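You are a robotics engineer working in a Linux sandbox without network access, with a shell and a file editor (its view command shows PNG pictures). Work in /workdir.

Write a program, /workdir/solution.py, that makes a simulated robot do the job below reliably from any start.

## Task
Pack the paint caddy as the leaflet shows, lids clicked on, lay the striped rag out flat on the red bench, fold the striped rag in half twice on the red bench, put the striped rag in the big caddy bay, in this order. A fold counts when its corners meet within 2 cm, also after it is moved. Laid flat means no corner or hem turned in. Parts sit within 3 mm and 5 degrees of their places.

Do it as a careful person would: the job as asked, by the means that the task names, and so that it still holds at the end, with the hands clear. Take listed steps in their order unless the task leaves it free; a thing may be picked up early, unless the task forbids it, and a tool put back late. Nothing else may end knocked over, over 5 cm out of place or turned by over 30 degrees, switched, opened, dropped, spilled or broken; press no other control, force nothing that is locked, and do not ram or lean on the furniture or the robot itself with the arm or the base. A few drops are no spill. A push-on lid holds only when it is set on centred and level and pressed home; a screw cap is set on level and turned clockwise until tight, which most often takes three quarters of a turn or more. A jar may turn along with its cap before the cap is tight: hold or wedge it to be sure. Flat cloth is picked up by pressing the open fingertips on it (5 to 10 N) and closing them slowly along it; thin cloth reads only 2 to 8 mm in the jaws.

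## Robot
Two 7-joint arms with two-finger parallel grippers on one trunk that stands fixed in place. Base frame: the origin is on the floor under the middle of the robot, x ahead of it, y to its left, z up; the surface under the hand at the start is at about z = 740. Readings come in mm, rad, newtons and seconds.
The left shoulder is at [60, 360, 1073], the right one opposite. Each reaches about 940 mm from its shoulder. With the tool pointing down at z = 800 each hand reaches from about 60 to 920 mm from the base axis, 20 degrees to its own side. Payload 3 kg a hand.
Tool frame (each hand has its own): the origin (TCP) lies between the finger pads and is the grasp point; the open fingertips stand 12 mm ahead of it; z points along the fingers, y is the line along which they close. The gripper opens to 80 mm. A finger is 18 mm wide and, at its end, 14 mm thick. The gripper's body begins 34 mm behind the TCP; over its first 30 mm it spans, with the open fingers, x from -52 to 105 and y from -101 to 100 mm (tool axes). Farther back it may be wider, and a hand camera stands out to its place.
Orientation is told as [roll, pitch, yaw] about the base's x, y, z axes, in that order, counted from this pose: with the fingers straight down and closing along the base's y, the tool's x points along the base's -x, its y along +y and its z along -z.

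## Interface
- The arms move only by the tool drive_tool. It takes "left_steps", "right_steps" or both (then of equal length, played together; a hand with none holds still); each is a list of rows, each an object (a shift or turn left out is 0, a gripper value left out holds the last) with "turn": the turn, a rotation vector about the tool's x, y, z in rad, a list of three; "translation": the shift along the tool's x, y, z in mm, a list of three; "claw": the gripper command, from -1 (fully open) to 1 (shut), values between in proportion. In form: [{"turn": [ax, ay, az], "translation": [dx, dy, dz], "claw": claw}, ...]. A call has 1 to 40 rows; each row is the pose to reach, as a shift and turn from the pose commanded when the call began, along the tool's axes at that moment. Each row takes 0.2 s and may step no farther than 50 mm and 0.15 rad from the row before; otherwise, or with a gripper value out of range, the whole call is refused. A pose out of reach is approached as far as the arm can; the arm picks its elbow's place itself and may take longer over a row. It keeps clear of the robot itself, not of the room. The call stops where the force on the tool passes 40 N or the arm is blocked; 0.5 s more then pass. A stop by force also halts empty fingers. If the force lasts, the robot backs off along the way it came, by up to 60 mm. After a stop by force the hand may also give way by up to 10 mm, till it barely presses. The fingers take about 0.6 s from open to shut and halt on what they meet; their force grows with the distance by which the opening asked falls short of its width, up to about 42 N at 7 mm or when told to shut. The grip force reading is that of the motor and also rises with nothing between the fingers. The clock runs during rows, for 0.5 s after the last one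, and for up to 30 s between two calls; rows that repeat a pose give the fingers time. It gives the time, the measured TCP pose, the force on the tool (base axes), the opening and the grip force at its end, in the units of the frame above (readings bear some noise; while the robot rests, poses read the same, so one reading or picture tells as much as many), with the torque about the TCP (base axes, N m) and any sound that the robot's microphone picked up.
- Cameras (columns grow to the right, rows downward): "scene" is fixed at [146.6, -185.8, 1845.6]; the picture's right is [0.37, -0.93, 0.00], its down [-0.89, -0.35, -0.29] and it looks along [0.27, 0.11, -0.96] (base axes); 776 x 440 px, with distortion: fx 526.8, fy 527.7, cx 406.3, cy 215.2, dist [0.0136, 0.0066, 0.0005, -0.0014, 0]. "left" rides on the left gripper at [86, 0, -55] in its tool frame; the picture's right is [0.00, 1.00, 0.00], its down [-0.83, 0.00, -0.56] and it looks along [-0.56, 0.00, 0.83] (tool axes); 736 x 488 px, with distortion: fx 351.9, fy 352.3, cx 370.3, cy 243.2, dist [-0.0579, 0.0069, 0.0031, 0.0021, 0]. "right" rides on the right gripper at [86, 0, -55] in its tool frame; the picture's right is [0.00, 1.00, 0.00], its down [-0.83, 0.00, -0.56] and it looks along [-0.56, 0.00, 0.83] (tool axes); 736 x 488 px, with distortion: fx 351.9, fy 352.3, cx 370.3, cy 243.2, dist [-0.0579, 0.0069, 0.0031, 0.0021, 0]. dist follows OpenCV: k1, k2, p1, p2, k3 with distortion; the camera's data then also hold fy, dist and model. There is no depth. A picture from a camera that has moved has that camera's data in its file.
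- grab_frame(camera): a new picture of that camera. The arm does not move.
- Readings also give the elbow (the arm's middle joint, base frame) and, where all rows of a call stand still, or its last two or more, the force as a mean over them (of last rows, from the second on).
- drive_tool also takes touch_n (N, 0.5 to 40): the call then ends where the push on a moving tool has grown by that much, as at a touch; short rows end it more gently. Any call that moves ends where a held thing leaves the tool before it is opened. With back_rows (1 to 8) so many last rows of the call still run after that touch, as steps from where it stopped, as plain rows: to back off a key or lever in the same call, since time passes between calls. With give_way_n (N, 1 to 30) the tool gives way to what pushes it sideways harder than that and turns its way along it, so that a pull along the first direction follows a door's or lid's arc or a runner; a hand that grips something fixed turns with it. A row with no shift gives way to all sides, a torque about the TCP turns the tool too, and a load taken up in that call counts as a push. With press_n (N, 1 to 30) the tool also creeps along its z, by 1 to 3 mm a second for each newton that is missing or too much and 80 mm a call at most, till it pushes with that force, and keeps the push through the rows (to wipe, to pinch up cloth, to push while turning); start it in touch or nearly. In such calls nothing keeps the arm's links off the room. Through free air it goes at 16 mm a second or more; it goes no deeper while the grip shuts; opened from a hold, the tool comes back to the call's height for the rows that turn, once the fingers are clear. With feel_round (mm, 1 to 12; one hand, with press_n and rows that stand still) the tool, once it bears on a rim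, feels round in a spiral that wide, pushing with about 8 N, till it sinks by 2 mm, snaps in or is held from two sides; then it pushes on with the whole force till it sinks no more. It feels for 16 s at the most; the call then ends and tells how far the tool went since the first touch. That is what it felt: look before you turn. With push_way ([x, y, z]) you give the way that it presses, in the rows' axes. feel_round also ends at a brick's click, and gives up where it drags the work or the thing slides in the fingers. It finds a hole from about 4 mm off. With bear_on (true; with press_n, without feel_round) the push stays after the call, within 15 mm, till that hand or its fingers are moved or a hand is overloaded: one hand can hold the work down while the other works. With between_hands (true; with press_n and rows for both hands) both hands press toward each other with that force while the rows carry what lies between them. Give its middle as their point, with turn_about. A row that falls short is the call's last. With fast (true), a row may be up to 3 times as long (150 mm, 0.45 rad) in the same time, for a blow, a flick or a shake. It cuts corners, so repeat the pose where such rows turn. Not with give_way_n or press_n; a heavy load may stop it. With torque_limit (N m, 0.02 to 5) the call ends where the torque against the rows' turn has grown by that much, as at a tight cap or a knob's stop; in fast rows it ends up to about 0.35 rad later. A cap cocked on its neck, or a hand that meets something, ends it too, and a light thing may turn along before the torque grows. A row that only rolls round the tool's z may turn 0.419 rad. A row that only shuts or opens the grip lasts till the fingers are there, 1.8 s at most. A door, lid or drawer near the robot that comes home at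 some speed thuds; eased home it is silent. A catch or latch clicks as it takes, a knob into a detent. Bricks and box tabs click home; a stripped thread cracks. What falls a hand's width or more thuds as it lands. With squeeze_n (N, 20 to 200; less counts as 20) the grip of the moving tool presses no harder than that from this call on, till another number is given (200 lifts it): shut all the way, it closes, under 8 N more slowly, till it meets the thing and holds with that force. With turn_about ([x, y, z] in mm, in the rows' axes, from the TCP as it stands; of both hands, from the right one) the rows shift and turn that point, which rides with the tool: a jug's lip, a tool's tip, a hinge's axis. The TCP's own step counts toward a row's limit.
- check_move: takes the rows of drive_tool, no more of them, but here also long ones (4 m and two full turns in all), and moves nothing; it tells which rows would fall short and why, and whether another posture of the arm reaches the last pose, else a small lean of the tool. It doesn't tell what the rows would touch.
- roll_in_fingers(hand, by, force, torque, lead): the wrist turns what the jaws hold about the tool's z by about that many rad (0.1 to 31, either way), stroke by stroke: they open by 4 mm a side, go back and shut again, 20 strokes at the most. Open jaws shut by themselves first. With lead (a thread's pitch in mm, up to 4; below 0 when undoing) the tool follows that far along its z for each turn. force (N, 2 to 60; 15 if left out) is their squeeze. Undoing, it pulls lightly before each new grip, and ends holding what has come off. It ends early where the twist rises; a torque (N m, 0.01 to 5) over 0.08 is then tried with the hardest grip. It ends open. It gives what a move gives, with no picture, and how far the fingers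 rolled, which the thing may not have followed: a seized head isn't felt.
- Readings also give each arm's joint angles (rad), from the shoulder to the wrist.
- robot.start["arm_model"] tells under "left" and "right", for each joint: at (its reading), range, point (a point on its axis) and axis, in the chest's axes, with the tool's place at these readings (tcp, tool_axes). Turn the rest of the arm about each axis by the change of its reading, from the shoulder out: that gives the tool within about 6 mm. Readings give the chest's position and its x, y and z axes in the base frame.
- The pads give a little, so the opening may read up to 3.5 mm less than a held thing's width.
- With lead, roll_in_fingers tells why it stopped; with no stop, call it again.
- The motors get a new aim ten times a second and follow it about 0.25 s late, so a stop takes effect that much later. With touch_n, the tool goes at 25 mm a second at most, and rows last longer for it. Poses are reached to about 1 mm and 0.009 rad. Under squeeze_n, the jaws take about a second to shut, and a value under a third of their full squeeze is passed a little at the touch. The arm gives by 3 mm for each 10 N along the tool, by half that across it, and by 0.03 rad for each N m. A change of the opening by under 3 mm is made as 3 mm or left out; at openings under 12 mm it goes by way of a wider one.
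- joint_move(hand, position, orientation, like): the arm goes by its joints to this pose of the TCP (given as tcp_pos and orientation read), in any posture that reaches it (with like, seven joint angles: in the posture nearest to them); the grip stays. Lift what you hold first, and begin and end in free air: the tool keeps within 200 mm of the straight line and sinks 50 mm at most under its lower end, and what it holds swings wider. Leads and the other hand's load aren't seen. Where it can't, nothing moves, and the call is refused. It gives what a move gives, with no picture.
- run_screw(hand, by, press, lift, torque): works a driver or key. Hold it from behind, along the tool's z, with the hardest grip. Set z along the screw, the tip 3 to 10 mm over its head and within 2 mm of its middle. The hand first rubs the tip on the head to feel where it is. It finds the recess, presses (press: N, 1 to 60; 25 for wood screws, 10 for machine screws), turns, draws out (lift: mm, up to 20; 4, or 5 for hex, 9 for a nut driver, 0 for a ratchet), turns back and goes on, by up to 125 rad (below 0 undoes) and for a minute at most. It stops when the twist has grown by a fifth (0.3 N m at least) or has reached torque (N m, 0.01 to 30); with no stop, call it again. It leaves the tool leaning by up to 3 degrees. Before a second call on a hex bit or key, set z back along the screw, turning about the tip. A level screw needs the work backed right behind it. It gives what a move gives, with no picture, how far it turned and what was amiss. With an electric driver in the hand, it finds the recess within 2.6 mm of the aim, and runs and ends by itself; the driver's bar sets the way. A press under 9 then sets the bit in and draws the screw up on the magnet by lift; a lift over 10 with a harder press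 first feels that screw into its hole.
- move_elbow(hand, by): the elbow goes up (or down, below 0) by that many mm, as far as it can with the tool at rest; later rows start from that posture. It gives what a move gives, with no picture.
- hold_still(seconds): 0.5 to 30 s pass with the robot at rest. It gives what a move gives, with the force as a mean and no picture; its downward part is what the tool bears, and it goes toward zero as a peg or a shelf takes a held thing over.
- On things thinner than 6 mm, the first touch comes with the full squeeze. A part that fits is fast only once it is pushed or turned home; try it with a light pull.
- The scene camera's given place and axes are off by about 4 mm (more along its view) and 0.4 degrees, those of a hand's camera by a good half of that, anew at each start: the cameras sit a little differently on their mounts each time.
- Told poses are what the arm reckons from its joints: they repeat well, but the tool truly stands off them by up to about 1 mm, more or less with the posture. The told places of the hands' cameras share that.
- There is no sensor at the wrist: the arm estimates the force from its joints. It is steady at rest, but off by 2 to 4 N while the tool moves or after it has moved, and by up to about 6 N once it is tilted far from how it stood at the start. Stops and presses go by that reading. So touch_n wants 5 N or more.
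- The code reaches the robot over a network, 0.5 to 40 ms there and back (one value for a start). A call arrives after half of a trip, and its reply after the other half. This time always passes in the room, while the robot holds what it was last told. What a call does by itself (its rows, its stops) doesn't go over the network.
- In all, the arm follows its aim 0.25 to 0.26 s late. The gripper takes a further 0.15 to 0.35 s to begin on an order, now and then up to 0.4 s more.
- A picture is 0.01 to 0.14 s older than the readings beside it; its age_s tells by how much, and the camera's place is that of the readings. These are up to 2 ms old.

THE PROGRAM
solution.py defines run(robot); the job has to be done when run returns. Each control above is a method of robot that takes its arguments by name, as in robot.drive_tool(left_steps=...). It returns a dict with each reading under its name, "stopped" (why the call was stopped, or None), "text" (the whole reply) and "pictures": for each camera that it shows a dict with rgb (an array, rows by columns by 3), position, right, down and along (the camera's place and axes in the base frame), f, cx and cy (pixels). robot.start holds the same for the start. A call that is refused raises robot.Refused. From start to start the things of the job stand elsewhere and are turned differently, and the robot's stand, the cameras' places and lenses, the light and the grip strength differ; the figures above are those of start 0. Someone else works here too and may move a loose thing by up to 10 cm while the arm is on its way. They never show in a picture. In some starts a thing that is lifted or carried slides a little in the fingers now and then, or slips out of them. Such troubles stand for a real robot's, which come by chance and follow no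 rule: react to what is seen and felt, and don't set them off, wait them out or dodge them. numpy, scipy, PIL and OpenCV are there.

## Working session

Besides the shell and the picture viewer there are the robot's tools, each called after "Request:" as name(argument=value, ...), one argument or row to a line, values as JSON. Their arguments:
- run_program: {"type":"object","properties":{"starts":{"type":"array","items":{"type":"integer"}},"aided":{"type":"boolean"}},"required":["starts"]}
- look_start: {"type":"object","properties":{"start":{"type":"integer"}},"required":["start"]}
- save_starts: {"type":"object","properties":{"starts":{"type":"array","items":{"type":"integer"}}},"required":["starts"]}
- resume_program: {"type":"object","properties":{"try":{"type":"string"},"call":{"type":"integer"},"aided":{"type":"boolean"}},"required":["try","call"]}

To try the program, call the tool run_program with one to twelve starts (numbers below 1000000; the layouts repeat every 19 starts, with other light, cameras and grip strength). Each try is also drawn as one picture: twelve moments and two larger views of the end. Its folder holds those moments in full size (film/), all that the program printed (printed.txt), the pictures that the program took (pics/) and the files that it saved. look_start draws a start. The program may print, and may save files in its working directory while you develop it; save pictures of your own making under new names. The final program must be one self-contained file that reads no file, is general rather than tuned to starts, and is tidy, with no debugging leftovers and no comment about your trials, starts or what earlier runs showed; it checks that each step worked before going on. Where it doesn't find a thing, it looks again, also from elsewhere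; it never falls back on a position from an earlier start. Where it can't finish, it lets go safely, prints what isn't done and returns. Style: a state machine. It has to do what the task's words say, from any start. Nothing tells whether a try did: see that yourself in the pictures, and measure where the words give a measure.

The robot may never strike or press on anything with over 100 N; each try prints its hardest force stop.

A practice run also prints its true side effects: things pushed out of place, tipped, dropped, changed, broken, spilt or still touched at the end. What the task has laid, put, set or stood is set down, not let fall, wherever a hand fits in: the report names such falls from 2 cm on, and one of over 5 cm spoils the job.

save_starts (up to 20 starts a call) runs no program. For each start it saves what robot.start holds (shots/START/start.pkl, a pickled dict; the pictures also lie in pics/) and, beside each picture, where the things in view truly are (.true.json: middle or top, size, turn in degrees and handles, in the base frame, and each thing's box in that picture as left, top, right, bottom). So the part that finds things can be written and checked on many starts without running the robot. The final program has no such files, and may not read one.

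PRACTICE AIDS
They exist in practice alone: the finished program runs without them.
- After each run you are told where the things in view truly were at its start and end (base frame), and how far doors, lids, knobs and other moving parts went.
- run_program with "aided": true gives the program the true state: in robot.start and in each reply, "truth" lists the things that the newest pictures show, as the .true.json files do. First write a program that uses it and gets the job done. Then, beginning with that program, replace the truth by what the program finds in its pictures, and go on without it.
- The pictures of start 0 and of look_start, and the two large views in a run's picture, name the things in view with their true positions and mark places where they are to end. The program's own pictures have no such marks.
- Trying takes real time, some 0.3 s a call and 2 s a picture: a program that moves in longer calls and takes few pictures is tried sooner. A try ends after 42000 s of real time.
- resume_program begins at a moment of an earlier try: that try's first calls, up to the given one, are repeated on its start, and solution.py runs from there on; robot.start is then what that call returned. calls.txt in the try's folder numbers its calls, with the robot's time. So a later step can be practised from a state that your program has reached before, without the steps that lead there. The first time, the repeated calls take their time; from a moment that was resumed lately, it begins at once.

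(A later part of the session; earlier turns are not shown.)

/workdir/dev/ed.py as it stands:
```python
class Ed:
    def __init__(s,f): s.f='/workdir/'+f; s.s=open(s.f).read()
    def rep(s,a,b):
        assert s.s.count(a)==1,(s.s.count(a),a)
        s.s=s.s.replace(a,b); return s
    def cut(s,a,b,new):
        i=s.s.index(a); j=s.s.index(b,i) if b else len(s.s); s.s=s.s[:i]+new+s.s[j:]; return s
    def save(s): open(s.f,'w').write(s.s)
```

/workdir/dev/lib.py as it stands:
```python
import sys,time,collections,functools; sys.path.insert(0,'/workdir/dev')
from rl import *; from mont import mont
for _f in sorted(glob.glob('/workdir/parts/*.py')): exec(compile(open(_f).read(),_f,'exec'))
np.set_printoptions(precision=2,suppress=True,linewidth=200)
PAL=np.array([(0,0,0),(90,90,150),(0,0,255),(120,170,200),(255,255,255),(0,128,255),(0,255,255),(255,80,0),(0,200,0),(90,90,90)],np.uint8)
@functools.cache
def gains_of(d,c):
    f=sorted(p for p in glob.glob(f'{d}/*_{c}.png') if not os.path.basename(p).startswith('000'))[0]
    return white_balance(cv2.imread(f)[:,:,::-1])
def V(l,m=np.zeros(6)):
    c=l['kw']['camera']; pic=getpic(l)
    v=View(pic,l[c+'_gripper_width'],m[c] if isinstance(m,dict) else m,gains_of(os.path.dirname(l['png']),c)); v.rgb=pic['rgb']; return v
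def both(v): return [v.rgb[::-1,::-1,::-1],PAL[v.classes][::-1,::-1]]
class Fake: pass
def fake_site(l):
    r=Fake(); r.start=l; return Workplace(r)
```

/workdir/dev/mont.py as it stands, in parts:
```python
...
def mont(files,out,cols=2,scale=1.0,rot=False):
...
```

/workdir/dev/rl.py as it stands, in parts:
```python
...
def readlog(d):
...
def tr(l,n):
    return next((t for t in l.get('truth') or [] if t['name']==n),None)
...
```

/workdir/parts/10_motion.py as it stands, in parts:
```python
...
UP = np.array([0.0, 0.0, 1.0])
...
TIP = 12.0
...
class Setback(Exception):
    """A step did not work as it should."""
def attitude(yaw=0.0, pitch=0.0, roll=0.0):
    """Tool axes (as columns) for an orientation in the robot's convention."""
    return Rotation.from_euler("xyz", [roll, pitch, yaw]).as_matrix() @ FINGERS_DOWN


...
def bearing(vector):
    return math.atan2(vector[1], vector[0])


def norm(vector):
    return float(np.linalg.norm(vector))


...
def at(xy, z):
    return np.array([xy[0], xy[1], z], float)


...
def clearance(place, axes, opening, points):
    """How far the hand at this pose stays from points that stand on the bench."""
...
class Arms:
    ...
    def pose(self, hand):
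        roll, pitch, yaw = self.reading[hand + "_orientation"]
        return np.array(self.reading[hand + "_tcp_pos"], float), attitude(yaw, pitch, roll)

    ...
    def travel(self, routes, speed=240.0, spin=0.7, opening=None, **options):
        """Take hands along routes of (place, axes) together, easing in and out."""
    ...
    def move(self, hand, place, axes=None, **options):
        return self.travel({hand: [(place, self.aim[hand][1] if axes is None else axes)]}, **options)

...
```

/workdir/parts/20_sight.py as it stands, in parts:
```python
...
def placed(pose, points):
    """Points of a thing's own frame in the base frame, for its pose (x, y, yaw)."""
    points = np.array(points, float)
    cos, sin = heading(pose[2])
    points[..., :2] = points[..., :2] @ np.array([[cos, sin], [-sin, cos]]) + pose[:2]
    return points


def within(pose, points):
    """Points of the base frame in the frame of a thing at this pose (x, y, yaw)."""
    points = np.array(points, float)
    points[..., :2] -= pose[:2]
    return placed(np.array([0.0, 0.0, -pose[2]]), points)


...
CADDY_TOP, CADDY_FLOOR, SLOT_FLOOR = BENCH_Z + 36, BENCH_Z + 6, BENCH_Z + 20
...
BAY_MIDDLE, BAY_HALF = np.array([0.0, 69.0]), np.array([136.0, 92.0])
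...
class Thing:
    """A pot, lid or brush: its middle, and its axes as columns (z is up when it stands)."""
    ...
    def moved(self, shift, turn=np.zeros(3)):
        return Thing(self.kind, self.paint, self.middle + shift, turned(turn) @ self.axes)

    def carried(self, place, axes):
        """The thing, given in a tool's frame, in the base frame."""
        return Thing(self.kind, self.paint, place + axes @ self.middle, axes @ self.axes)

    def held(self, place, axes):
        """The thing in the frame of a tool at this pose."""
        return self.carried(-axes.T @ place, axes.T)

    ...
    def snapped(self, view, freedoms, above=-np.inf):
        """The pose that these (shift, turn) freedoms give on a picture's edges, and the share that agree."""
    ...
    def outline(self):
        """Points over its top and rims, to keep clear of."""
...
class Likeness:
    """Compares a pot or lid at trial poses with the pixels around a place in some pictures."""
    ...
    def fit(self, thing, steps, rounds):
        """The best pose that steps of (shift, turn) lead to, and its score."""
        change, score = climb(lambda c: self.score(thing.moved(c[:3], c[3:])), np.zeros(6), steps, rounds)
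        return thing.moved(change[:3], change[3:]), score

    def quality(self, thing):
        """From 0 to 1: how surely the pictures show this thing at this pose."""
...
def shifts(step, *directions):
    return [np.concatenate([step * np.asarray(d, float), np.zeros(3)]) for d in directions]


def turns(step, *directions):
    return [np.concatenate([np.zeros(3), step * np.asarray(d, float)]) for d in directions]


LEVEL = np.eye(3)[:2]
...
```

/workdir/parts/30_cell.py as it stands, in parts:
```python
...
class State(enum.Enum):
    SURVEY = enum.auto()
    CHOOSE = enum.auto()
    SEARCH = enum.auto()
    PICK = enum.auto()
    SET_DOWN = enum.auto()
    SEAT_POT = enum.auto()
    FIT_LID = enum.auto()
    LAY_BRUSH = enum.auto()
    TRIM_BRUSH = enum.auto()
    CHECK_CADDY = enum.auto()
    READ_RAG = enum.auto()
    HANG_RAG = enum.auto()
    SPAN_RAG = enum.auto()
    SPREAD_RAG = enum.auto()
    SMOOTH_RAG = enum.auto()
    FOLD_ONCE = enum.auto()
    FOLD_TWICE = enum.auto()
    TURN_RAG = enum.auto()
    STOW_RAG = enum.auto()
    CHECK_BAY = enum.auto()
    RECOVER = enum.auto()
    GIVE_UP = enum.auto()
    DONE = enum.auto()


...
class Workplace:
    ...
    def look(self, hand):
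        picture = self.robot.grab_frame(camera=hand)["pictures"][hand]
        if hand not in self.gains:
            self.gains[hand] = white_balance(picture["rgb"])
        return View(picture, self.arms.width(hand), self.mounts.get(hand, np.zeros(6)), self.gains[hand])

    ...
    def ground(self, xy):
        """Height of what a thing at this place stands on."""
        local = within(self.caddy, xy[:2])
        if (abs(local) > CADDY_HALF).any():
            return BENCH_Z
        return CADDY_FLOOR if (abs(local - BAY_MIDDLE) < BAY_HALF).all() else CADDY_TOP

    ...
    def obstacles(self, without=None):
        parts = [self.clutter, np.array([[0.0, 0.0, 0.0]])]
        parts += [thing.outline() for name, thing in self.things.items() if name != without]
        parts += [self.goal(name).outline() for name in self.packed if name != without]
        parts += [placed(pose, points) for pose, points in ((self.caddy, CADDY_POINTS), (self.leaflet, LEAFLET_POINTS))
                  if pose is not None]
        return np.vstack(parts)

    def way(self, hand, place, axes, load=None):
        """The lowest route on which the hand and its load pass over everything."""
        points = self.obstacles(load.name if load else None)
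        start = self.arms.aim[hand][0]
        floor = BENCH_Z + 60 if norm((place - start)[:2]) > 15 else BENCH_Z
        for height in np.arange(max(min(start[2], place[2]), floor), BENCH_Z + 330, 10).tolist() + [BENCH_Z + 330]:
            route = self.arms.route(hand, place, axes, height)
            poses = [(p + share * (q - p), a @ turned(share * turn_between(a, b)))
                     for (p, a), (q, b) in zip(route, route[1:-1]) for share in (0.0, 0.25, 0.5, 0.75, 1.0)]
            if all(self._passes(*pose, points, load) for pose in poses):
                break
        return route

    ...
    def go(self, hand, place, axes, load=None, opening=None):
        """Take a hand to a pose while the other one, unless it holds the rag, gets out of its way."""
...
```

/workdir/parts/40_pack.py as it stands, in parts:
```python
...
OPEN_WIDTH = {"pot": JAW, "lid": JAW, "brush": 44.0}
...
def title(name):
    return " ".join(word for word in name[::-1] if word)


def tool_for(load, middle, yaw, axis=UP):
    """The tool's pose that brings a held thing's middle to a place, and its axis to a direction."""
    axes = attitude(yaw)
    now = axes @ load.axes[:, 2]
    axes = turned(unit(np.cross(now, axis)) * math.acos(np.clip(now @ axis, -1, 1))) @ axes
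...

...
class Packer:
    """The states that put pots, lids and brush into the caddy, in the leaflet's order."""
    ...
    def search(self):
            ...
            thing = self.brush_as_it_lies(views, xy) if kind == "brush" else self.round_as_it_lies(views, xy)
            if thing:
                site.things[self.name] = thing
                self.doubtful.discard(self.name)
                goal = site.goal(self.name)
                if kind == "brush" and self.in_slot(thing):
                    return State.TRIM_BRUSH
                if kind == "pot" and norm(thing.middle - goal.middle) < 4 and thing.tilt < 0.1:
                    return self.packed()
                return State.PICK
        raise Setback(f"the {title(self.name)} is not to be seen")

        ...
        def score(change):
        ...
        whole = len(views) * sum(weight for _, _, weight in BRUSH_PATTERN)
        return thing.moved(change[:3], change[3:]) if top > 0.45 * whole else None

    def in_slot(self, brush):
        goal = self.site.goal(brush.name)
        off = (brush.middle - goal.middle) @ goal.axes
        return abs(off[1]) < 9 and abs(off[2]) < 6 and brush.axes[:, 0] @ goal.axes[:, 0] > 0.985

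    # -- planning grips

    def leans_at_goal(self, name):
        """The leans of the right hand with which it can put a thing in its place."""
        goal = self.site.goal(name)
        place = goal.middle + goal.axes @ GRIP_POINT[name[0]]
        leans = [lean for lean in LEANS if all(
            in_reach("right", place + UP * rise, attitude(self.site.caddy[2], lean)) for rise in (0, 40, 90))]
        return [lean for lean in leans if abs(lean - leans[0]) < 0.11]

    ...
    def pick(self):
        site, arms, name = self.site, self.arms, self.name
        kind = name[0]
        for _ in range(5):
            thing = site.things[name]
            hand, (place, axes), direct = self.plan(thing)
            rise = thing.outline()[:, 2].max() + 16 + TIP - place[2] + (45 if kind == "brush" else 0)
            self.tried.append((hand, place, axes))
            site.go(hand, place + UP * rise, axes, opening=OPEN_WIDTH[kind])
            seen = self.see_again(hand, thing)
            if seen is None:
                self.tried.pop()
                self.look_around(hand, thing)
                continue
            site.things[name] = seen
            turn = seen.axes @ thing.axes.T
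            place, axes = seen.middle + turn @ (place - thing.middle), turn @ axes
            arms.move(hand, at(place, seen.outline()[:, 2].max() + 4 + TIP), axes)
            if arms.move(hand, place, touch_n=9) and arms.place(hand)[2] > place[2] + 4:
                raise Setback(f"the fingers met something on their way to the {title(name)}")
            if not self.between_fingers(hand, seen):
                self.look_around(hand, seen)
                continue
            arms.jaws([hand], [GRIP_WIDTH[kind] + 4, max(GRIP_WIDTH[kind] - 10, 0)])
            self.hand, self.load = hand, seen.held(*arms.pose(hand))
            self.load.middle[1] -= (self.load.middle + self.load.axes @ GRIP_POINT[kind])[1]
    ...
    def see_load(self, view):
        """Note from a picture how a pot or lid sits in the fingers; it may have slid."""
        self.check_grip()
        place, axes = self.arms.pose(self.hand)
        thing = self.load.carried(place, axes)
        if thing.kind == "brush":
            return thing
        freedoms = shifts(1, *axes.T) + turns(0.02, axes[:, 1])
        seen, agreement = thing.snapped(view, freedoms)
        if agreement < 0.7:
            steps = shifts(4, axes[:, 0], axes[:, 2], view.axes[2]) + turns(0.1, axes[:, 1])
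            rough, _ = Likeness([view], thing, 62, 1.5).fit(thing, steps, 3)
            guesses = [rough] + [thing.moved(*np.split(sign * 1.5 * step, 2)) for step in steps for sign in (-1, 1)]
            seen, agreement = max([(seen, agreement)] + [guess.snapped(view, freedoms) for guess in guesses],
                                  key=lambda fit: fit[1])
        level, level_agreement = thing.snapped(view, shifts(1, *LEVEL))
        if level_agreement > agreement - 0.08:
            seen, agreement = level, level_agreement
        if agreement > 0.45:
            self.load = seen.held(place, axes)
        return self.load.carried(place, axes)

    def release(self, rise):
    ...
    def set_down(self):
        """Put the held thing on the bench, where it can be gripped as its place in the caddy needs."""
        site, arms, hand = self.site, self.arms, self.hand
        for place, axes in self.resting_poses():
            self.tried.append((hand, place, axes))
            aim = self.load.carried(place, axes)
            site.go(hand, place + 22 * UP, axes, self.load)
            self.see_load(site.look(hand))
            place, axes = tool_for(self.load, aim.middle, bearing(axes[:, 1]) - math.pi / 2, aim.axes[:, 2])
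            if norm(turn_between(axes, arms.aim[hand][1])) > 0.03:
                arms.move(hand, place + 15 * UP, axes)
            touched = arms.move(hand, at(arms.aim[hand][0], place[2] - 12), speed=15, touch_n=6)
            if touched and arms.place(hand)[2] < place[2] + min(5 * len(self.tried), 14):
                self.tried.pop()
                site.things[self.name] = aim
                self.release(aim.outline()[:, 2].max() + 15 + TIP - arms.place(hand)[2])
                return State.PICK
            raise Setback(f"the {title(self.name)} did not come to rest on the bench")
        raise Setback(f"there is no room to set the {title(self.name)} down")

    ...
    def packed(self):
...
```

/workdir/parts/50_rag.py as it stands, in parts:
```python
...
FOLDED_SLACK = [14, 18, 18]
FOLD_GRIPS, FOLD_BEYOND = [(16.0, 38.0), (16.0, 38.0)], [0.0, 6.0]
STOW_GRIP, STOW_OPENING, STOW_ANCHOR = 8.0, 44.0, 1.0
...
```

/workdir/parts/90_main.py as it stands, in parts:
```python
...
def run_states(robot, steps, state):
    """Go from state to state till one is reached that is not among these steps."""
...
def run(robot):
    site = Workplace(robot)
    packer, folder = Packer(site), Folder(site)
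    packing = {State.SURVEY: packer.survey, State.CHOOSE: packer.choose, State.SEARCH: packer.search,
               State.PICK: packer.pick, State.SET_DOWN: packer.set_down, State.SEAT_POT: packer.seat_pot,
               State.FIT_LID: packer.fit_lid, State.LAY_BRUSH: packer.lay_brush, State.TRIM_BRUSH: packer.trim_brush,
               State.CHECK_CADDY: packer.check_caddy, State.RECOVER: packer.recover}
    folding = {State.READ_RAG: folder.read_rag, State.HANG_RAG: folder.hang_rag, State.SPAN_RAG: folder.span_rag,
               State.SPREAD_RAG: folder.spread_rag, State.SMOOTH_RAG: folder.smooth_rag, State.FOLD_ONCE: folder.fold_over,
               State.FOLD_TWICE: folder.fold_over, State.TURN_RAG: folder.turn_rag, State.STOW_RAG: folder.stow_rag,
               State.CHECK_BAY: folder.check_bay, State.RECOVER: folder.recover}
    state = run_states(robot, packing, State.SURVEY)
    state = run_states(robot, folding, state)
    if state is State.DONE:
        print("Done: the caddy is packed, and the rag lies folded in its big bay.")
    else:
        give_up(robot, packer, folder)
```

```bash
cd /workdir; cat dev/t_dry.py; cat dev/t_hold.py | head -40; grep -n "def snapped" -A42 parts/20_sight.py
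```

```text
from lib import *
import traceback
def layout(s):
    T={}
    for f in glob.glob(f'/workdir/shots/{s}/pics/*.true.json'):
        j=json.load(open(f)); j=j if isinstance(j,list) else j.get('things',j)
        T.update({t['name']:t for t in j})
    return T
LF=[(262,235),(232,177),(234,220),(233,207),(188,229),(259,282),(191,151),(245,240),(241,248),(166,132),(193,166),(244,255),(240,297),(216,140),(228,175),(223,160),(223,215),(205,259),(246,254)]
class Bot:
    class Refused(Exception): pass
    def __init__(s):
        s.p={h:PARKING[h] for h in HANDS}; s.w={h:80 for h in HANDS}; s.start=s.read(); s.t=0; s.worst={}; s.state=''
    def read(s,stopped=None):
        r={'stopped':stopped,'text':''}
        for h,(p,a) in s.p.items():
            r[h+'_tcp_pos']=p; r[h+'_orientation']=Rotation.from_matrix(a@FINGERS_DOWN).as_euler('xyz'); r[h+'_gripper_width']=max(s.w[h],3); r[h+'_joint angles']=[0]*7
        return r
    def drive_tool(s,**kw):
        for h in HANDS:
            p,a=s.p[h]
            for st in kw.get(h+'_steps',[]):
                q,b=p+a@st['translation'],a@turned(st['turn'])
                assert norm(q-s.p[h][0])<=50 and norm(turn_between(b,s.p[h][1]))<=.15
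                s.p[h]=q,b
                if 'claw' in st: s.w[h]=(1-st['claw'])*40
                for k,v in (('far',stretch(h,q,b)-700),('near',235-stretch(h,q,b)),('twist',100*(abs(angles(h,q,b)[1])-2.7)),('hit',-clearance(q,b,s.w[h],s.obs))):
                    if v>0: s.worst[s.state,h,k]=max(s.worst.get((s.state,h,k),0),round(v))
        s.t+=.5+.2*len(kw.get('left_steps') or kw['right_steps'])
        return s.read('the force on the tool' if kw.get('touch_n')==5 else None)
def poly(site,pts,stripe=0.0):
    g=Grid(site.bench,640,2.0); m=cv2.fillPoly(np.zeros(g.xy.shape[:2],np.uint8),[((np.array(pts)-g.origin)/2)[:,::-1].round().astype(np.int32)],1)>0
    return Outline(g,m,(g.xy@heading(stripe+math.pi/2))%48<8,m|~m)
def dry(s,verbose=False):
    T=layout(s); b=Bot(); site=Workplace(b); f=Folder(site)
    xy=lambda t:np.array(t.get('centre',t.get('top')))[:2]
    cad=xy(next(t for n,t in T.items() if n=='paint caddy')); site.caddy=at(cad,0); site.bench=at(cad+(155,275),0)
    site.leaflet=at(cad+LF[s%19]-(0,210),0)
    site.packed=set(PARTS); site.mounts={h:np.zeros(6) for h in HANDS}; b.obs=site.obstacles()
    rag=T['striped rag']; c=np.array(rag['own_corners'])[:,:2]; f.spot=np.array(rag['centre'][:2])
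    site.look=lambda h:None; site.find_caddy_from_above=lambda:site.look_at("right", at(placed(site.caddy, BAY_MIDDLE + (50, 0)), CADDY_FLOOR), 330, attitude(site.caddy[2], 0.5))
    cur=[poly(site,[c[2],c[2]-(280,0),c[2]-(300,60),c[2]-(280,120),c[2]-(40,140),c[2]-(0,90)])]; lanes=[]
    def see(hand,spot,distance):
        site.look_at(hand,at(spot+(0.2*distance,0),740),distance,attitude(0,.5))
        f.outline=cur[0]; return cur[0]
    f.see=see; dr=f.drape; chir=(-1)**(s//19+s)*CH
    def drape(frame,ways,path,size,*a,**k):
        l=dr(frame,ways,path,size,*a,**k); lanes.append(((l-site.caddy)*(1,1,57.3)).round().astype(int).tolist())
        way=-np.sign(within(l,f.spot)[0]); lanes[-1].append(int(way))
        if path is TRAIL_PATH: cur[0]=poly(site,placed(l,[(0,0),(-240,90),(-480,0),(-240,-90)]),l[2]+chir*.6); lanes.pop()
        elif path is SPAN_PATH: cur[0]=poly(site,placed(l,[(0,255),(-way*230,105) if LONG else (-way*100,100),(-way*170,0),(-way*230,-105),(0,-255)]),l[2]+math.pi/2+(way*.6 if LONG else -way*.5)); lanes.pop()
        else: d,e=size[0]-28,size[1]/2; cur[0]=poly(site,placed(l,[(way*18,e),(-way*d,e),(-way*d,-e),(way*18,-e)]))
        return l
    f.drape=drape
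    def fa(frame,l,reach):
        d,e=((218,146),(148,109))[f.folds]; cur[0]=poly(site,placed(l,[(0,e),(d,e),(d,-e),(0,-e)])); return l
    f.find_again=fa; f.fold_once=f.fold_twice=f.fold_over; tu=f.turn_rag
    def turn():
        r=tu(); cur[0]=poly(site,placed(at(f.spot,f.yaw),QUADRANTS*(74,109))); return r
    f.turn_rag=turn
    pp=f.pinch_pose
    def pinch_pose(hand,spot,yaw,*a):
        r=pp(hand,spot,yaw,*a)
        if not r: print('  nopinch',b.state,hand,spot.round(),[(l,round(stretch(hand,at(spot,PINCH_Z),attitude(yaw,-l))),round(clearance(at(spot,PINCH_Z),attitude(yaw,-l),46,b.obs))) for l in (a[0] if a else (0,))])
        return r
    f.pinch_pose=pinch_pose
    st=State.READ_RAG; n=0
    try:
        while st is not State.CHECK_BAY and n<16:
            b.state=st.name; n+=1; st=getattr(f,st.name.lower())()
    except Setback as e: print('  SETBACK',b.state,e)
    print(LONG,s,site.bench[:2],n,round(b.t),str(lanes).replace(' ',''),' '.join(f'{k[0][:7]}/{k[1][0]}/{k[2]}={v}' for k,v in b.worst.items()))
import lib; lib.print=lambda *a:None; lib.match_pattern=lambda v,p,z,m,*a:(m,1)
for LONG,CH in eval(os.environ.get("K","((1,1),(1,-1),(0,1))")):
    for s in map(int,sys.argv[1:] or range(19)): dry(s)
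from lib import *
ims=[];rows=[]
for d in sorted(glob.glob('/workdir/runs/023_*')):
    L=readlog(d)
    for i,l in enumerate(L):
        if l['call']=='drive_tool' and l['kw'].get('press_n')==7.5 and len(next(v for k,v in l['kw'].items() if k.endswith('steps')))>3:
            for h in HANDS:
                if h+'_steps' in l['kw']:
                    g=next(x for x in L[i+1:i+4] if x['call']=='grab_frame' and x['kw']['camera']==h)
                    nxt=[x for x in L[i+1:] if x['call']=='drive_tool'][:2]
                    print(d[-2:],l['n'],h[0],'w',l[h+'_gripper_width'],'F',l[h+'_finger_force'],'z',l[h+'_tcp_pos'][2],'dt',round(l['time']-L[i-1]['time'],1),'next',[x[h+'_gripper_width'] for x in nxt])
                    if l[h+'_gripper_width']<=0.7:
                        im=cv2.imread(g['png'])[130:430,220:520][::-1,::-1].copy(); cv2.putText(im,f"{d[-2:]} {l['n']} w{l[h+'_gripper_width']}",(4,16),0,0.55,(0,255,0),2); ims.append(im)
mont(ims,'/workdir/view/m.png',5,1.0)
428:    def snapped(self, view, freedoms, above=-np.inf):
429-        """The pose that these (shift, turn) freedoms give on a picture's edges, and the share that agree."""
430-        freedoms = np.array(freedoms)
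431-
432-        def posed(amounts):
433-            return self.moved(*np.split(amounts @ freedoms, 2))
434-
435-        def errors(amounts):
436-            thing = posed(amounts)
437-            gaps = ((thing.middle + local @ thing.axes.T - seen) * normals).sum(axis=1)
438-            return np.concatenate([gaps[found], 0.3 * amounts])
439-
440-        amounts = np.zeros(len(freedoms))
441-        for reach, loss in ((4.5, "soft_l1"), (3.0, "cauchy"), (2.0, "cauchy")):
442-            thing = posed(amounts)
443-            local, tangents = thing.contours(view.place)
444-            points = thing.middle + local @ thing.axes.T
445-            normals = np.cross(tangents @ thing.axes.T, points - view.place)
446-            normals /= np.linalg.norm(normals, axis=1)[:, None]
447-            seen, found = view.edges_near(points, normals, reach)
448-            shown = (view.classes_at(points) != HIDDEN) & (points[:, 2] > above)
449-            found &= shown
450-            amounts = least_squares(errors, amounts, loss=loss, f_scale=0.4).x
451-        agreeing = np.sum(abs(errors(amounts)[:found.sum()]) < 0.8)
452-        return posed(amounts), agreeing / max(shown.sum(), 20)
453-
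454-    def outline(self):
455-        """Points over its top and rims, to keep clear of."""
456-        if self.kind == "brush":
457-            local = [(x, y, BRUSH_THICK / 2) for x, y in along_brush(-104, 104, 18, 0)]
458-        else:
459-            radius, height = SIZES[self.kind]
460-            local = [(*(r * heading(a)), z) for a in np.arange(20) * math.pi / 10
461-                     for r, z in ((radius, height / 2), (radius / 2, height / 2), (radius, 0), (radius, -height / 2))]
462-        return self.middle + np.array(local) @ self.axes.T
463-
464-
465-class Likeness:
466-    """Compares a pot or lid at trial poses with the pixels around a place in some pictures."""
467-
468-    def __init__(self, views, thing, reach, grain):
469-        self.paint = PAINTS[thing.paint]
470-        self.table = np.stack([np.zeros(HIDDEN + 1), votes([self.paint]), votes([self.paint]), votes([WHITE]),
```

```bash
cd /workdir; python3 - <<'E'
import sys; sys.path.insert(0,'dev')
from ed import Ed
e=Ed('parts/30_cell.py')
e.rep("    PICK = enum.auto()\n","    NUDGE = enum.auto()\n    PICK = enum.auto()\n")
e.rep('''    def way(self, hand, place, axes, load=None):''','''    def lifted(self, place, axes, opening):
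        """The lowest place above this one at which the hand is clear of everything."""
        points = self.obstacles()
        while clearance(place, axes, opening, points) < 6:
            place = place + 2 * UP
        return place

    def way(self, hand, place, axes, load=None):''')
e.save()
e=Ed('parts/40_pack.py')
e.rep('''                    return self.packed()
                return State.PICK
''','''                    return self.packed()
                return State.NUDGE if norm(self.off_the_wall(thing)) > 10 and len(self.tried) < 6 else State.PICK
''')
e.rep('''    # -- planning grips
''','''    def off_the_wall(self, thing):
        """The shift that makes room for the fingers round a thing that has fallen into the big bay."""
        caddy = self.site.caddy
        if self.site.ground(thing.middle) != CADDY_FLOOR or thing.kind == "pot" and thing.tilt < 0.7:
            return np.zeros(3)
        local, free = within(caddy, thing.middle[:2]) - BAY_MIDDLE, BAY_HALF - (70, 82)
        return at(placed(caddy, BAY_MIDDLE + np.clip(local, -free, free)) - thing.middle[:2], 0)

    def nudge(self):
        """Slide a thing under the fingertips away from the walls of the big bay."""
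        site, arms, thing = self.site, self.arms, self.site.things[self.name]
        axes = attitude(site.caddy[2], 0.0, -0.2)
        place = at(thing.middle, thing.outline()[:, 2].max()) - TIP * axes[:, 2]
        self.tried.append(("right", place, axes))
        self.doubtful.add(self.name)
        site.go("right", site.lifted(place + 10 * UP, axes, 0), axes, opening=0)
        if not arms.move("right", at(place, CADDY_FLOOR + 16), touch_n=5):
            raise Setback(f"the {title(self.name)} is not under the fingers")
        arms.move("right", arms.aim["right"][0] + self.off_the_wall(thing), speed=30, press_n=5)
        arms.move("right", arms.aim["right"][0] + 60 * UP)
        return State.SEARCH

    # -- planning grips
''')
e.rep("site.go(hand, place + UP * rise, axes, opening=OPEN_WIDTH[kind])","site.go(hand, site.lifted(place + UP * rise, axes, OPEN_WIDTH[kind]), axes, opening=OPEN_WIDTH[kind])")
e.rep("arms.move(hand, at(place, seen.outline()[:, 2].max() + 4 + TIP), axes)","arms.move(hand, site.lifted(at(place, seen.outline()[:, 2].max() + 4 + TIP), axes, OPEN_WIDTH[kind]), axes)")
e.rep('''            guesses = [rough] + [thing.moved(*np.split(sign * 1.5 * step, 2)) for step in steps for sign in (-1, 1)]
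''','''            guesses = [rough] + [thing.moved(*np.split(sign * 1.5 * step, 2)) for step in steps for sign in (-1, 1)]
            guesses += [thing.moved(slide * axes[:, 2], np.zeros(3)) for slide in (11, 16, 21) if thing.kind == "pot"]
''')
e.cut('''            site.go(hand, place + 22 * UP, axes, self.load)''','''            raise Setback(f"the {title(self.name)} did not come''','''            site.go(hand, place + 34 * UP, axes, self.load)
            self.see_load(site.look(hand))
            place, axes = tool_for(self.load, aim.middle, bearing(axes[:, 1]) - math.pi / 2, aim.axes[:, 2])
            above = arms.aim[hand][0]
            touched = arms.travel({hand: [(above, axes), (at(above, place[2] - 12), axes)]}, speed=15, touch_n=6)
            if touched and arms.place(hand)[2] < place[2] + 5 * len(self.tried) ** 2:
                self.tried.pop()
                site.things[self.name] = aim
                self.release(aim.outline()[:, 2].max() + 15 + TIP - arms.place(hand)[2])
                return State.PICK
''')
e.save()
e=Ed('parts/90_main.py')
e.cut('''    packing = {''','''    state = run_states(robot, packing''','''    packing = {State.SURVEY: packer.survey, State.CHOOSE: packer.choose, State.SEARCH: packer.search,
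               State.NUDGE: packer.nudge, State.PICK: packer.pick, State.SET_DOWN: packer.set_down,
               State.SEAT_POT: packer.seat_pot, State.FIT_LID: packer.fit_lid, State.LAY_BRUSH: packer.lay_brush,
               State.TRIM_BRUSH: packer.trim_brush, State.CHECK_CADDY: packer.check_caddy,
               State.RECOVER: packer.recover}
    folding = {State.READ_RAG: folder.read_rag, State.HANG_RAG: folder.hang_rag, State.SPAN_RAG: folder.span_rag,
               State.SPREAD_RAG: folder.spread_rag, State.SMOOTH_RAG: folder.smooth_rag,
               State.FOLD_ONCE: folder.fold_over, State.FOLD_TWICE: folder.fold_over, State.TURN_RAG: folder.turn_rag,
               State.STOW_RAG: folder.stow_rag, State.CHECK_BAY: folder.check_bay, State.RECOVER: folder.recover}
''')
e.save()
E
cd dev; cat > t_slide.py <<'E'
from lib import *
L=readlog('/workdir/runs/026_start53'); ims=[]
for n in (60,65,71,76):
    l=next(x for x in L if x['n']==n); site=fake_site(l); p=Packer(site); p.hand='left'; p.name=('pot','green')
    p.load=Thing('pot','green',np.array([595.3,509.9,771.])).held(np.array([595.3,509.9,785.4]),attitude())
    v=V(l); t=p.see_load(v); print(n,t.middle,t.tilt,tr(l,'green sample pot')['centre'],l['left_tcp_pos']); ims.append(both(v)[0].copy())
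mont(ims,'/workdir/view/m.png',2,.7)
E
python3 t_slide.py
```

```text
60 [480.3  225.05 809.61] 0.16198790306537092 [486.0, 227.0, 771.0] [491.7, 227.0, 807.1]
65 [625.44 112.06 809.16] 0.06618557201433706 [629.0, 110.0, 771.0] [631.9, 100.8, 795.3]
71 [687.58  92.94 763.44] 0.10535918708166542 [690.0, 93.0, 771.0] [693.9, 83.0, 781.7]
76 [714.85  35.53 765.33] 0.12742863634145135 [716.0, 38.0, 773.0] [724.8, 44.8, 783.3]
```

View /workdir/view/m.png

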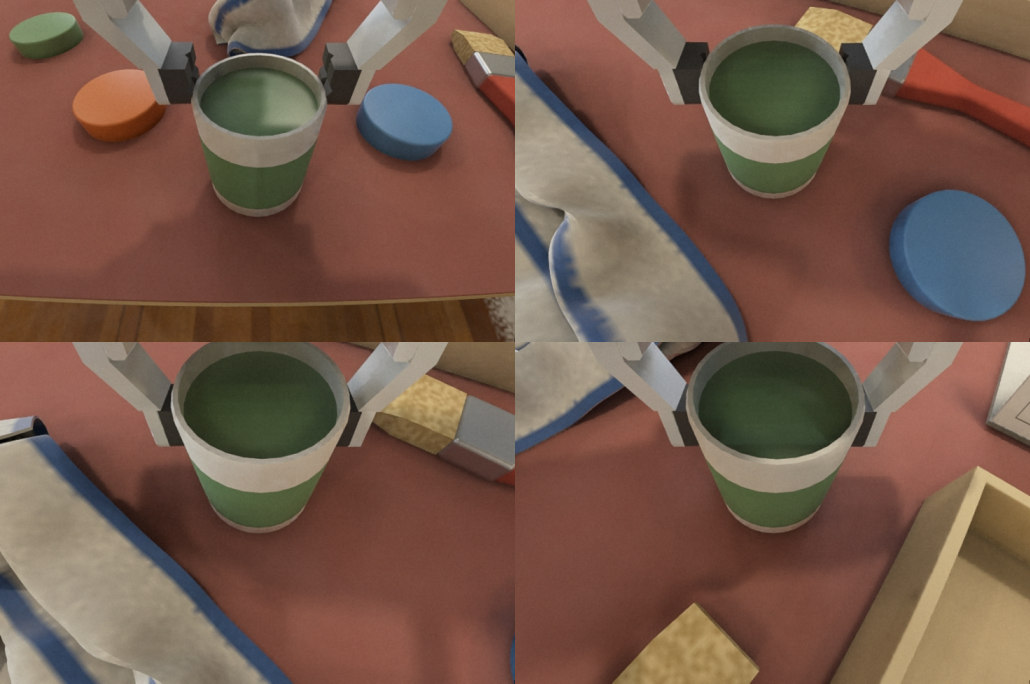

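```bash
cd /workdir; sed -n 465,531p parts/20_sight.py; python3 - <<'E'
import sys; sys.path.insert(0,'dev')
from ed import Ed
e=Ed('parts/40_pack.py')
e.cut('''            rough, _ = Likeness([view], thing, 62, 1.5)''','''        if agreement > 0.45:''','''            likeness = Likeness([view], thing, 72, 1.5)
            guesses = [likeness.fit(thing.moved(slide * axes[:, 2], np.zeros(3)), steps, 3)[0] for slide in (0, 10, 20)]
            guesses += [thing.moved(*np.split(sign * 1.5 * step, 2)) for step in steps for sign in (-1, 1)]
            seen, agreement = max([(seen, agreement)] + [guess.snapped(view, freedoms) for guess in guesses],
                                  key=lambda fit: fit[1] + likeness.quality(fit[0]))
        level, level_agreement = thing.snapped(view, shifts(1, *LEVEL))
        if level_agreement > agreement - 0.08:
            seen, agreement = level, level_agreement
''')
e.save()
E
cd dev; time python3 t_slide.py
```

```text
class Likeness:
    """Compares a pot or lid at trial poses with the pixels around a place in some pictures."""

    def __init__(self, views, thing, reach, grain):
        self.paint = PAINTS[thing.paint]
        self.table = np.stack([np.zeros(HIDDEN + 1), votes([self.paint]), votes([self.paint]), votes([WHITE]),
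                               -0.5 * votes([self.paint], 0.0)])
        self.table[GLOSSY, GLARED[self.paint]] = -0.1
        self.table[PLAIN, TINTED[self.paint]] = 0.5
        self.table[PAINTED, WOOD] = 0.0 if self.paint == YELLOW else -1.0
        self.samples = []
        for view in views:
            sight = unit(thing.middle - view.place)
            across = unit(np.cross(sight, view.axes[1]))
            offsets = Grid((0, 0), reach, grain).xy.reshape(-1, 2)
            offsets = offsets[np.linalg.norm(offsets, axis=1) <= reach]
            points = thing.middle + offsets @ np.array([across, np.cross(sight, across)])
            self.samples.append((view.place, points - view.place, view.classes_at(points)))

    def score(self, thing):
        return sum(self.table[thing.render(eye, rays), seen].sum() for eye, rays, seen in self.samples)

    def fit(self, thing, steps, rounds):
        """The best pose that steps of (shift, turn) lead to, and its score."""
        change, score = climb(lambda c: self.score(thing.moved(c[:3], c[3:])), np.zeros(6), steps, rounds)
        return thing.moved(change[:3], change[3:]), score

    def quality(self, thing):
        """From 0 to 1: how surely the pictures show this thing at this pose."""
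        parts = np.concatenate([thing.render(eye, rays) for eye, rays, _ in self.samples])
        seen = np.concatenate([seen for _, _, seen in self.samples])
        around = np.concatenate([thing.covers(eye, rays, 9.0) & ~thing.covers(eye, rays, 4.0)
                                 for eye, rays, _ in self.samples])

        def share(where, wanted):
            shown = seen[where & (seen != HIDDEN)]
            return float(np.isin(shown, wanted).mean()) if len(shown) > 0.45 * where.sum() else 0.0

        coloured = (parts == PAINTED) | (parts == GLOSSY)
        sure = share(coloured, self.paint)
        glared = share(parts == GLOSSY, GLARED[self.paint]) * np.sum(parts == GLOSSY) / max(coloured.sum(), 1)
        quality = sure + min(0.6 * glared, 4 * sure) - max(share(around, self.paint) - 0.25, 0.0)
        rim = share(parts == PLAIN, [WHITE] + TINTED[self.paint])
        return min(quality, 0.4 + rim) if thing.kind == "pot" else quality


def shifts(step, *directions):
    return [np.concatenate([step * np.asarray(d, float), np.zeros(3)]) for d in directions]


def turns(step, *directions):
    return [np.concatenate([np.zeros(3), step * np.asarray(d, float)]) for d in directions]


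LEVEL = np.eye(3)[:2]


def paint_spots(view, paint, z, middle, reach):
    """Places at the height z where a picture shows a blob of this paint, the likeliest first."""
    grid = Grid(middle, reach + 60, 4.0)
    seen = view.classes_at(grid.level(z))
    mask = (seen == PAINTS[paint]).astype(np.float32)
    blob = cv2.GaussianBlur(mask, (0, 0), 4) - cv2.GaussianBlur(mask, (0, 0), 12)
    ground = cv2.GaussianBlur(np.isin(seen, (BENCH, RED, WOOD)).astype(np.float32), (0, 0), 12)
    peaks = (blob > 0.22) & (blob == ndimage.maximum_filter(blob, 9)) & (ground > 0.15)
    peaks &= np.linalg.norm(grid.xy - middle[:2], axis=2) < reach
    return grid.xy[peaks][np.argsort(-(blob + 0.5 * ground)[peaks])][:5]
60 [483.47 224.95 770.74] 0.012966429443771106 [486.0, 227.0, 771.0] [491.7, 227.0, 807.1]
65 [625.44 112.06 809.16] 0.06618557201433706 [629.0, 110.0, 771.0] [631.9, 100.8, 795.3]
71 [687.3   93.75 766.67] 0.08266251248064094 [690.0, 93.0, 771.0] [693.9, 83.0, 781.7]
76 [714.88  35.55 765.26] 0.12719170408956612 [716.0, 38.0, 773.0] [724.8, 44.8, 783.3]
real	0m1.691s
user	0m1.671s
sys	0m0.107s
```

```bash
cd /workdir/dev; cat >> t_slide.py <<'E'
l=next(x for x in L if x['n']==65); site=fake_site(l); v=V(l); place,axes=site.arms.pose('left')
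thing=Thing('pot','green',np.array([595.3,509.9,771.])).held(np.array([595.3,509.9,785.4]),attitude()).carried(place,axes)
freedoms = shifts(1, *axes.T) + turns(0.02, axes[:, 1]); steps = shifts(4, axes[:, 0], axes[:, 2], v.axes[2]) + turns(0.1, axes[:, 1])
lk=Likeness([v],thing,72,1.5)
for g in [lk.fit(thing.moved(s*axes[:,2],np.zeros(3)),steps,3)[0] for s in (0,10,20)]+[thing,Thing('pot','green',np.array([627,110,771.]))]:
    s,a=g.snapped(v,freedoms); print(g.middle,round(g.tilt,2),lk.score(g),s.middle,round(s.tilt,2),round(a,2),round(lk.quality(s),2))
cv2.imwrite('/workdir/view/m.png',np.hstack(both(v))[:, :])
E
python3 t_slide.py
```

```text
60 [483.47 224.95 770.74] 0.012966429443771106 [486.0, 227.0, 771.0] [491.7, 227.0, 807.1]
65 [625.44 112.06 809.16] 0.06618557201433706 [629.0, 110.0, 771.0] [631.9, 100.8, 795.3]
71 [687.3   93.75 766.67] 0.08266251248064094 [690.0, 93.0, 771.0] [693.9, 83.0, 781.7]
76 [714.88  35.55 765.26] 0.12719170408956612 [716.0, 38.0, 773.0] [724.8, 44.8, 783.3]
[627.99 110.7  770.44] 0.01 1061.6 [625.57 111.32 769.84] 0.06 0.88 0.94
[627.78 111.21 770.17] 0.01 1060.3 [625.57 111.32 769.84] 0.06 0.87 0.94
[628.4  109.6  766.56] 0.01 1043.1 [626.23 109.7  762.45] 0.11 0.86 0.93
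[630.78 103.6  781.22] 0.21 -372.1 [625.44 112.06 809.16] 0.07 0.79 0.28
[627. 110. 771.] 0.0 1093.4 [625.61 111.31 769.79] 0.06 0.88 0.94
```

```bash
cd /workdir; python3 - <<'E'
import sys; sys.path.insert(0,'dev')
from ed import Ed
e=Ed('parts/40_pack.py')
e.rep("        if agreement < 0.7:\n            steps","        if agreement < 0.7 or norm(seen.middle - thing.middle) > 6:\n            steps")
e.save()
e=Ed('parts/50_rag.py')
e.rep("[(16.0, 38.0), (16.0, 38.0)]","[(16.0, 32.0), (16.0, 22.0)]")
e.save()
E
cd dev; python3 t_slide.py | head -4; time K="((1,1),(1,-1))" python3 t_dry.py 2>&1 | cut -c1-260
```

```text
60 [483.47 224.95 770.74] 0.012966429443771106 [486.0, 227.0, 771.0] [491.7, 227.0, 807.1]
65 [625.57 111.32 769.84] 0.0568910349680246 [629.0, 110.0, 771.0] [631.9, 100.8, 795.3]
71 [687.3   93.75 766.67] 0.08266251248064094 [690.0, 93.0, 771.0] [693.9, 83.0, 781.7]
76 [714.88  35.55 765.26] 0.12719170408956612 [716.0, 38.0, 773.0] [724.8, 44.8, 783.3]
1 0 [570. -75.] 13 189 [[25,605,-6,-1]] 
1 1 [620. -25.] 13 189 [[215,525,-6,1]] SPREAD_/r/hit=1
  nopinch FOLD_TWICE right [657.  34.] [(0.27, 608, -8), (0.35, 601, -8)]
  nopinch FOLD_TWICE right [656.  25.] [(0.27, 603, -8), (0.35, 596, -13)]
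  nopinch FOLD_TWICE right [657.  34.] [(0.27, 608, -8), (0.35, 601, -8)]
  nopinch FOLD_TWICE right [656.  25.] [(0.27, 603, -8), (0.35, 596, -13)]
1 2 [620.  25.] 16 271 [[-35,565,-6,-1],[-35,565,-6,-1]] 
1 3 [670. -75.] 13 189 [[155,515,-6,1]] FOLD_TW/l/near=0
1 4 [720. -75.] 13 190 [[-105,595,-6,-1]] 
1 5 [720. -25.] 13 188 [[135,475,-6,1]] 
  nopinch FOLD_TWICE right [657.  24.] [(0.27, 603, -16), (0.35, 597, -24)]
  nopinch FOLD_TWICE right [396.  43.] [(0.27, 416, -17), (0.35, 408, -20)]
  nopinch FOLD_TWICE right [656.  15.] [(0.27, 598, -17), (0.35, 592, -23)]
  nopinch FOLD_TWICE right [657.  24.] [(0.27, 603, -16), (0.35, 597, -24)]
  nopinch FOLD_TWICE right [396.  43.] [(0.27, 416, -17), (0.35, 408, -20)]
  nopinch FOLD_TWICE right [656.  15.] [(0.27, 598, -17), (0.35, 592, -23)]
1 6 [670.  75.] 16 271 [[-85,505,-6,-1],[-85,505,-6,-1]] 
  nopinch FOLD_TWICE right [687.  30.] [(0.27, 632, -3), (0.35, 625, -7)]
  nopinch FOLD_TWICE right [686.  21.] [(0.27, 627, -11), (0.35, 620, -14)]
  nopinch FOLD_TWICE right [687.  30.] [(0.27, 632, -3), (0.35, 625, -7)]
  nopinch FOLD_TWICE right [686.  21.] [(0.27, 627, -11), (0.35, 620, -14)]
1 7 [720.  25.] 16 253 [[135,425,-6,1],[135,425,-6,1]] 
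1 8 [770.  75.] 13 189 [[-135,445,-6,-1]] FOLD_TW/r/hit=5
1 9 [670. -75.] 13 188 [[165,515,-6,1]] 
1 10 [620. -25.] 13 189 [[-25,555,-6,-1]] FOLD_ON/l/hit=4
1 11 [620. -75.] 13 190 [[205,595,-6,1]] FOLD_TW/l/near=1
1 12 [ 670. -125.] 13 189 [[-75,605,-6,-1]] 
  nopinch FOLD_ONCE left [667.  17.] [(0.2, 655, 1), (0.1, 636, 1), (0.0, 618, 1)]
  nopinch FOLD_ONCE right [460. 441.] [(0.27, 799, 348), (0.35, 796, 348)]
  nopinch FOLD_ONCE left [686.  15.] [(0.2, 673, 0), (0.1, 654, 0), (0.0, 635, 0)]
  nopinch FOLD_ONCE left [667.  17.] [(0.2, 655, 1), (0.1, 636, 1), (0.0, 618, 1)]
  nopinch FOLD_ONCE right [460. 441.] [(0.27, 799, 348), (0.35, 796, 348)]
  nopinch FOLD_ONCE left [686.  15.] [(0.2, 673, 0), (0.1, 654, 0), (0.0, 635, 0)]
  nopinch FOLD_ONCE left [667.  17.] [(0.2, 655, 1), (0.1, 636, 1), (0.0, 618, 1)]
  nopinch FOLD_ONCE right [460. 441.] [(0.27, 799, 348), (0.35, 796, 348)]
  nopinch FOLD_ONCE left [686.  15.] [(0.2, 673, 0), (0.1, 654, 0), (0.0, 635, 0)]
  nopinch FOLD_ONCE left [667.  17.] [(0.2, 655, 1), (0.1, 636, 1), (0.0, 618, 1)]
  nopinch FOLD_ONCE right [460. 441.] [(0.27, 799, 348), (0.35, 796, 348)]
  nopinch FOLD_ONCE left [686.  15.] [(0.2, 673, 0), (0.1, 654, 0), (0.0, 635, 0)]
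1 13 [720.  75.] 16 182 [[135,415,-6,1],[135,415,-6,1],[135,415,-6,1],[135,415,-6,1],[135,415,-6,1]] 
1 14 [670. -75.] 13 189 [[-75,565,-6,-1]] 
1 15 [770.  75.] 13 189 [[-135,445,-6,-1]] FOLD_TW/r/hit=5
1 16 [ 720. -125.] 13 190 [[-105,625,-6,-1]] 
1 17 [720. -25.] 13 189 [[135,515,-6,1]] 
1 18 [620. -25.] 13 189 [[-45,545,-6,-1]] FOLD_TW/l/near=4
1 0 [570. -75.] 13 190 [[255,585,-6,1]] SPREAD_/r/hit=6 FOLD_TW/l/near=6
1 1 [620. -25.] 13 189 [[-25,555,-6,-1]] 
1 2 [620.  25.] 13 188 [[175,505,-6,1]] SPREAD_/r/hit=13 FOLD_TW/l/near=25 FOLD_TW/r/hit=0
1 3 [670. -75.] 13 189 [[-65,575,-6,-1]] 
1 4 [720. -75.] 13 188 [[115,545,0,1]] 
1 5 [720. -25.] 13 189 [[-105,525,-6,-1]] 
  nopinch FOLD_TWICE right [635.  21.] [(0.27, 584, -4), (0.35, 577, -5)]
  nopinch FOLD_TWICE right [374.  39.] [(0.27, 399, -15), (0.35, 392, -20)]
  nopinch FOLD_TWICE left [638.  15.] [(0.2, 631, -1), (0.1, 612, 0), (0.0, 594, 0)]
  nopinch FOLD_TWICE right [634.  12.] [(0.27, 579, -3), (0.35, 572, -4)]
  nopinch FOLD_TWICE right [635.  21.] [(0.27, 584, -4), (0.35, 577, -5)]
  nopinch FOLD_TWICE right [374.  39.] [(0.27, 399, -15), (0.35, 392, -20)]
  nopinch FOLD_TWICE left [638.  15.] [(0.2, 631, -1), (0.1, 612, 0), (0.0, 594, 0)]
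  nopinch FOLD_TWICE right [634.  12.] [(0.27, 579, -3), (0.35, 572, -4)]
1 6 [670.  75.] 16 254 [[145,485,-6,1],[145,485,-6,1]] 
  nopinch FOLD_TWICE right [683. -26.] [(0.27, 603, -1), (0.35, 598, -7)]
  nopinch FOLD_TWICE right [422.  -7.] [(0.27, 400, -15), (0.35, 393, -17)]
  nopinch FOLD_TWICE left [686. -33.] [(0.2, 696, 1), (0.1, 677, 2), (0.0, 659, 2)]
  nopinch FOLD_TWICE right [682. -35.] [(0.27, 599, 0), (0.35, 593, -2)]
  nopinch FOLD_TWICE right [683. -26.] [(0.27, 603, -1), (0.35, 598, -7)]
  nopinch FOLD_TWICE right [422.  -7.] [(0.27, 400, -15), (0.35, 393, -17)]
  nopinch FOLD_TWICE left [686. -33.] [(0.2, 696, 1), (0.1, 677, 2), (0.0, 659, 2)]
  nopinch FOLD_TWICE right [682. -35.] [(0.27, 599, 0), (0.35, 593, -2)]
1 7 [720.  25.] 16 270 [[-115,455,-6,-1],[-115,455,-6,-1]] 
1 8 [770.  75.] 13 189 [[-135,445,-6,-1]] FOLD_TW/r/hit=5
1 9 [670. -75.] 13 189 [[-75,565,-6,-1]] 
1 10 [620. -25.] 13 189 [[215,515,-6,1]] SPREAD_/r/hit=7 READ_RA/r/far=4
1 11 [620. -75.] 13 190 [[-35,605,-6,-1]] 
1 12 [ 670. -125.] 13 189 [[165,595,-6,1]] 
  nopinch FOLD_TWICE right [693.  24.] [(0.27, 634, -10), (0.35, 628, -11)]
  nopinch FOLD_TWICE right [432.  43.] [(0.27, 439, -17), (0.35, 432, -25)]
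  nopinch FOLD_TWICE left [696.  17.] [(0.2, 681, 1), (0.1, 661, 1), (0.0, 643, 2)]
  nopinch FOLD_TWICE right [692.  15.] [(0.27, 629, -9), (0.35, 623, -10)]
  nopinch FOLD_TWICE right [693.  24.] [(0.27, 634, -10), (0.35, 628, -11)]
  nopinch FOLD_TWICE right [432.  43.] [(0.27, 439, -17), (0.35, 432, -25)]
  nopinch FOLD_TWICE left [696.  17.] [(0.2, 681, 1), (0.1, 661, 1), (0.0, 643, 2)]
  nopinch FOLD_TWICE right [692.  15.] [(0.27, 629, -9), (0.35, 623, -10)]
1 13 [720.  75.] 16 270 [[-105,455,-6,-1],[-105,455,-6,-1]] 
1 14 [670. -75.] 13 189 [[165,535,-6,1]] 
1 15 [770.  75.] 13 189 [[-135,445,-6,-1]] FOLD_TW/r/hit=5
1 16 [ 720. -125.] 13 189 [[135,565,-6,1]] 
1 17 [720. -25.] 13 190 [[-105,565,-6,-1]] 
1 18 [620. -25.] 13 189 [[145,425,-6,1]] SPREAD_/r/hit=19 FOLD_TW/l/near=29 FOLD_TW/r/hit=1
real	5m45.161s
user	5m12.912s
sys	0m30.881s
```

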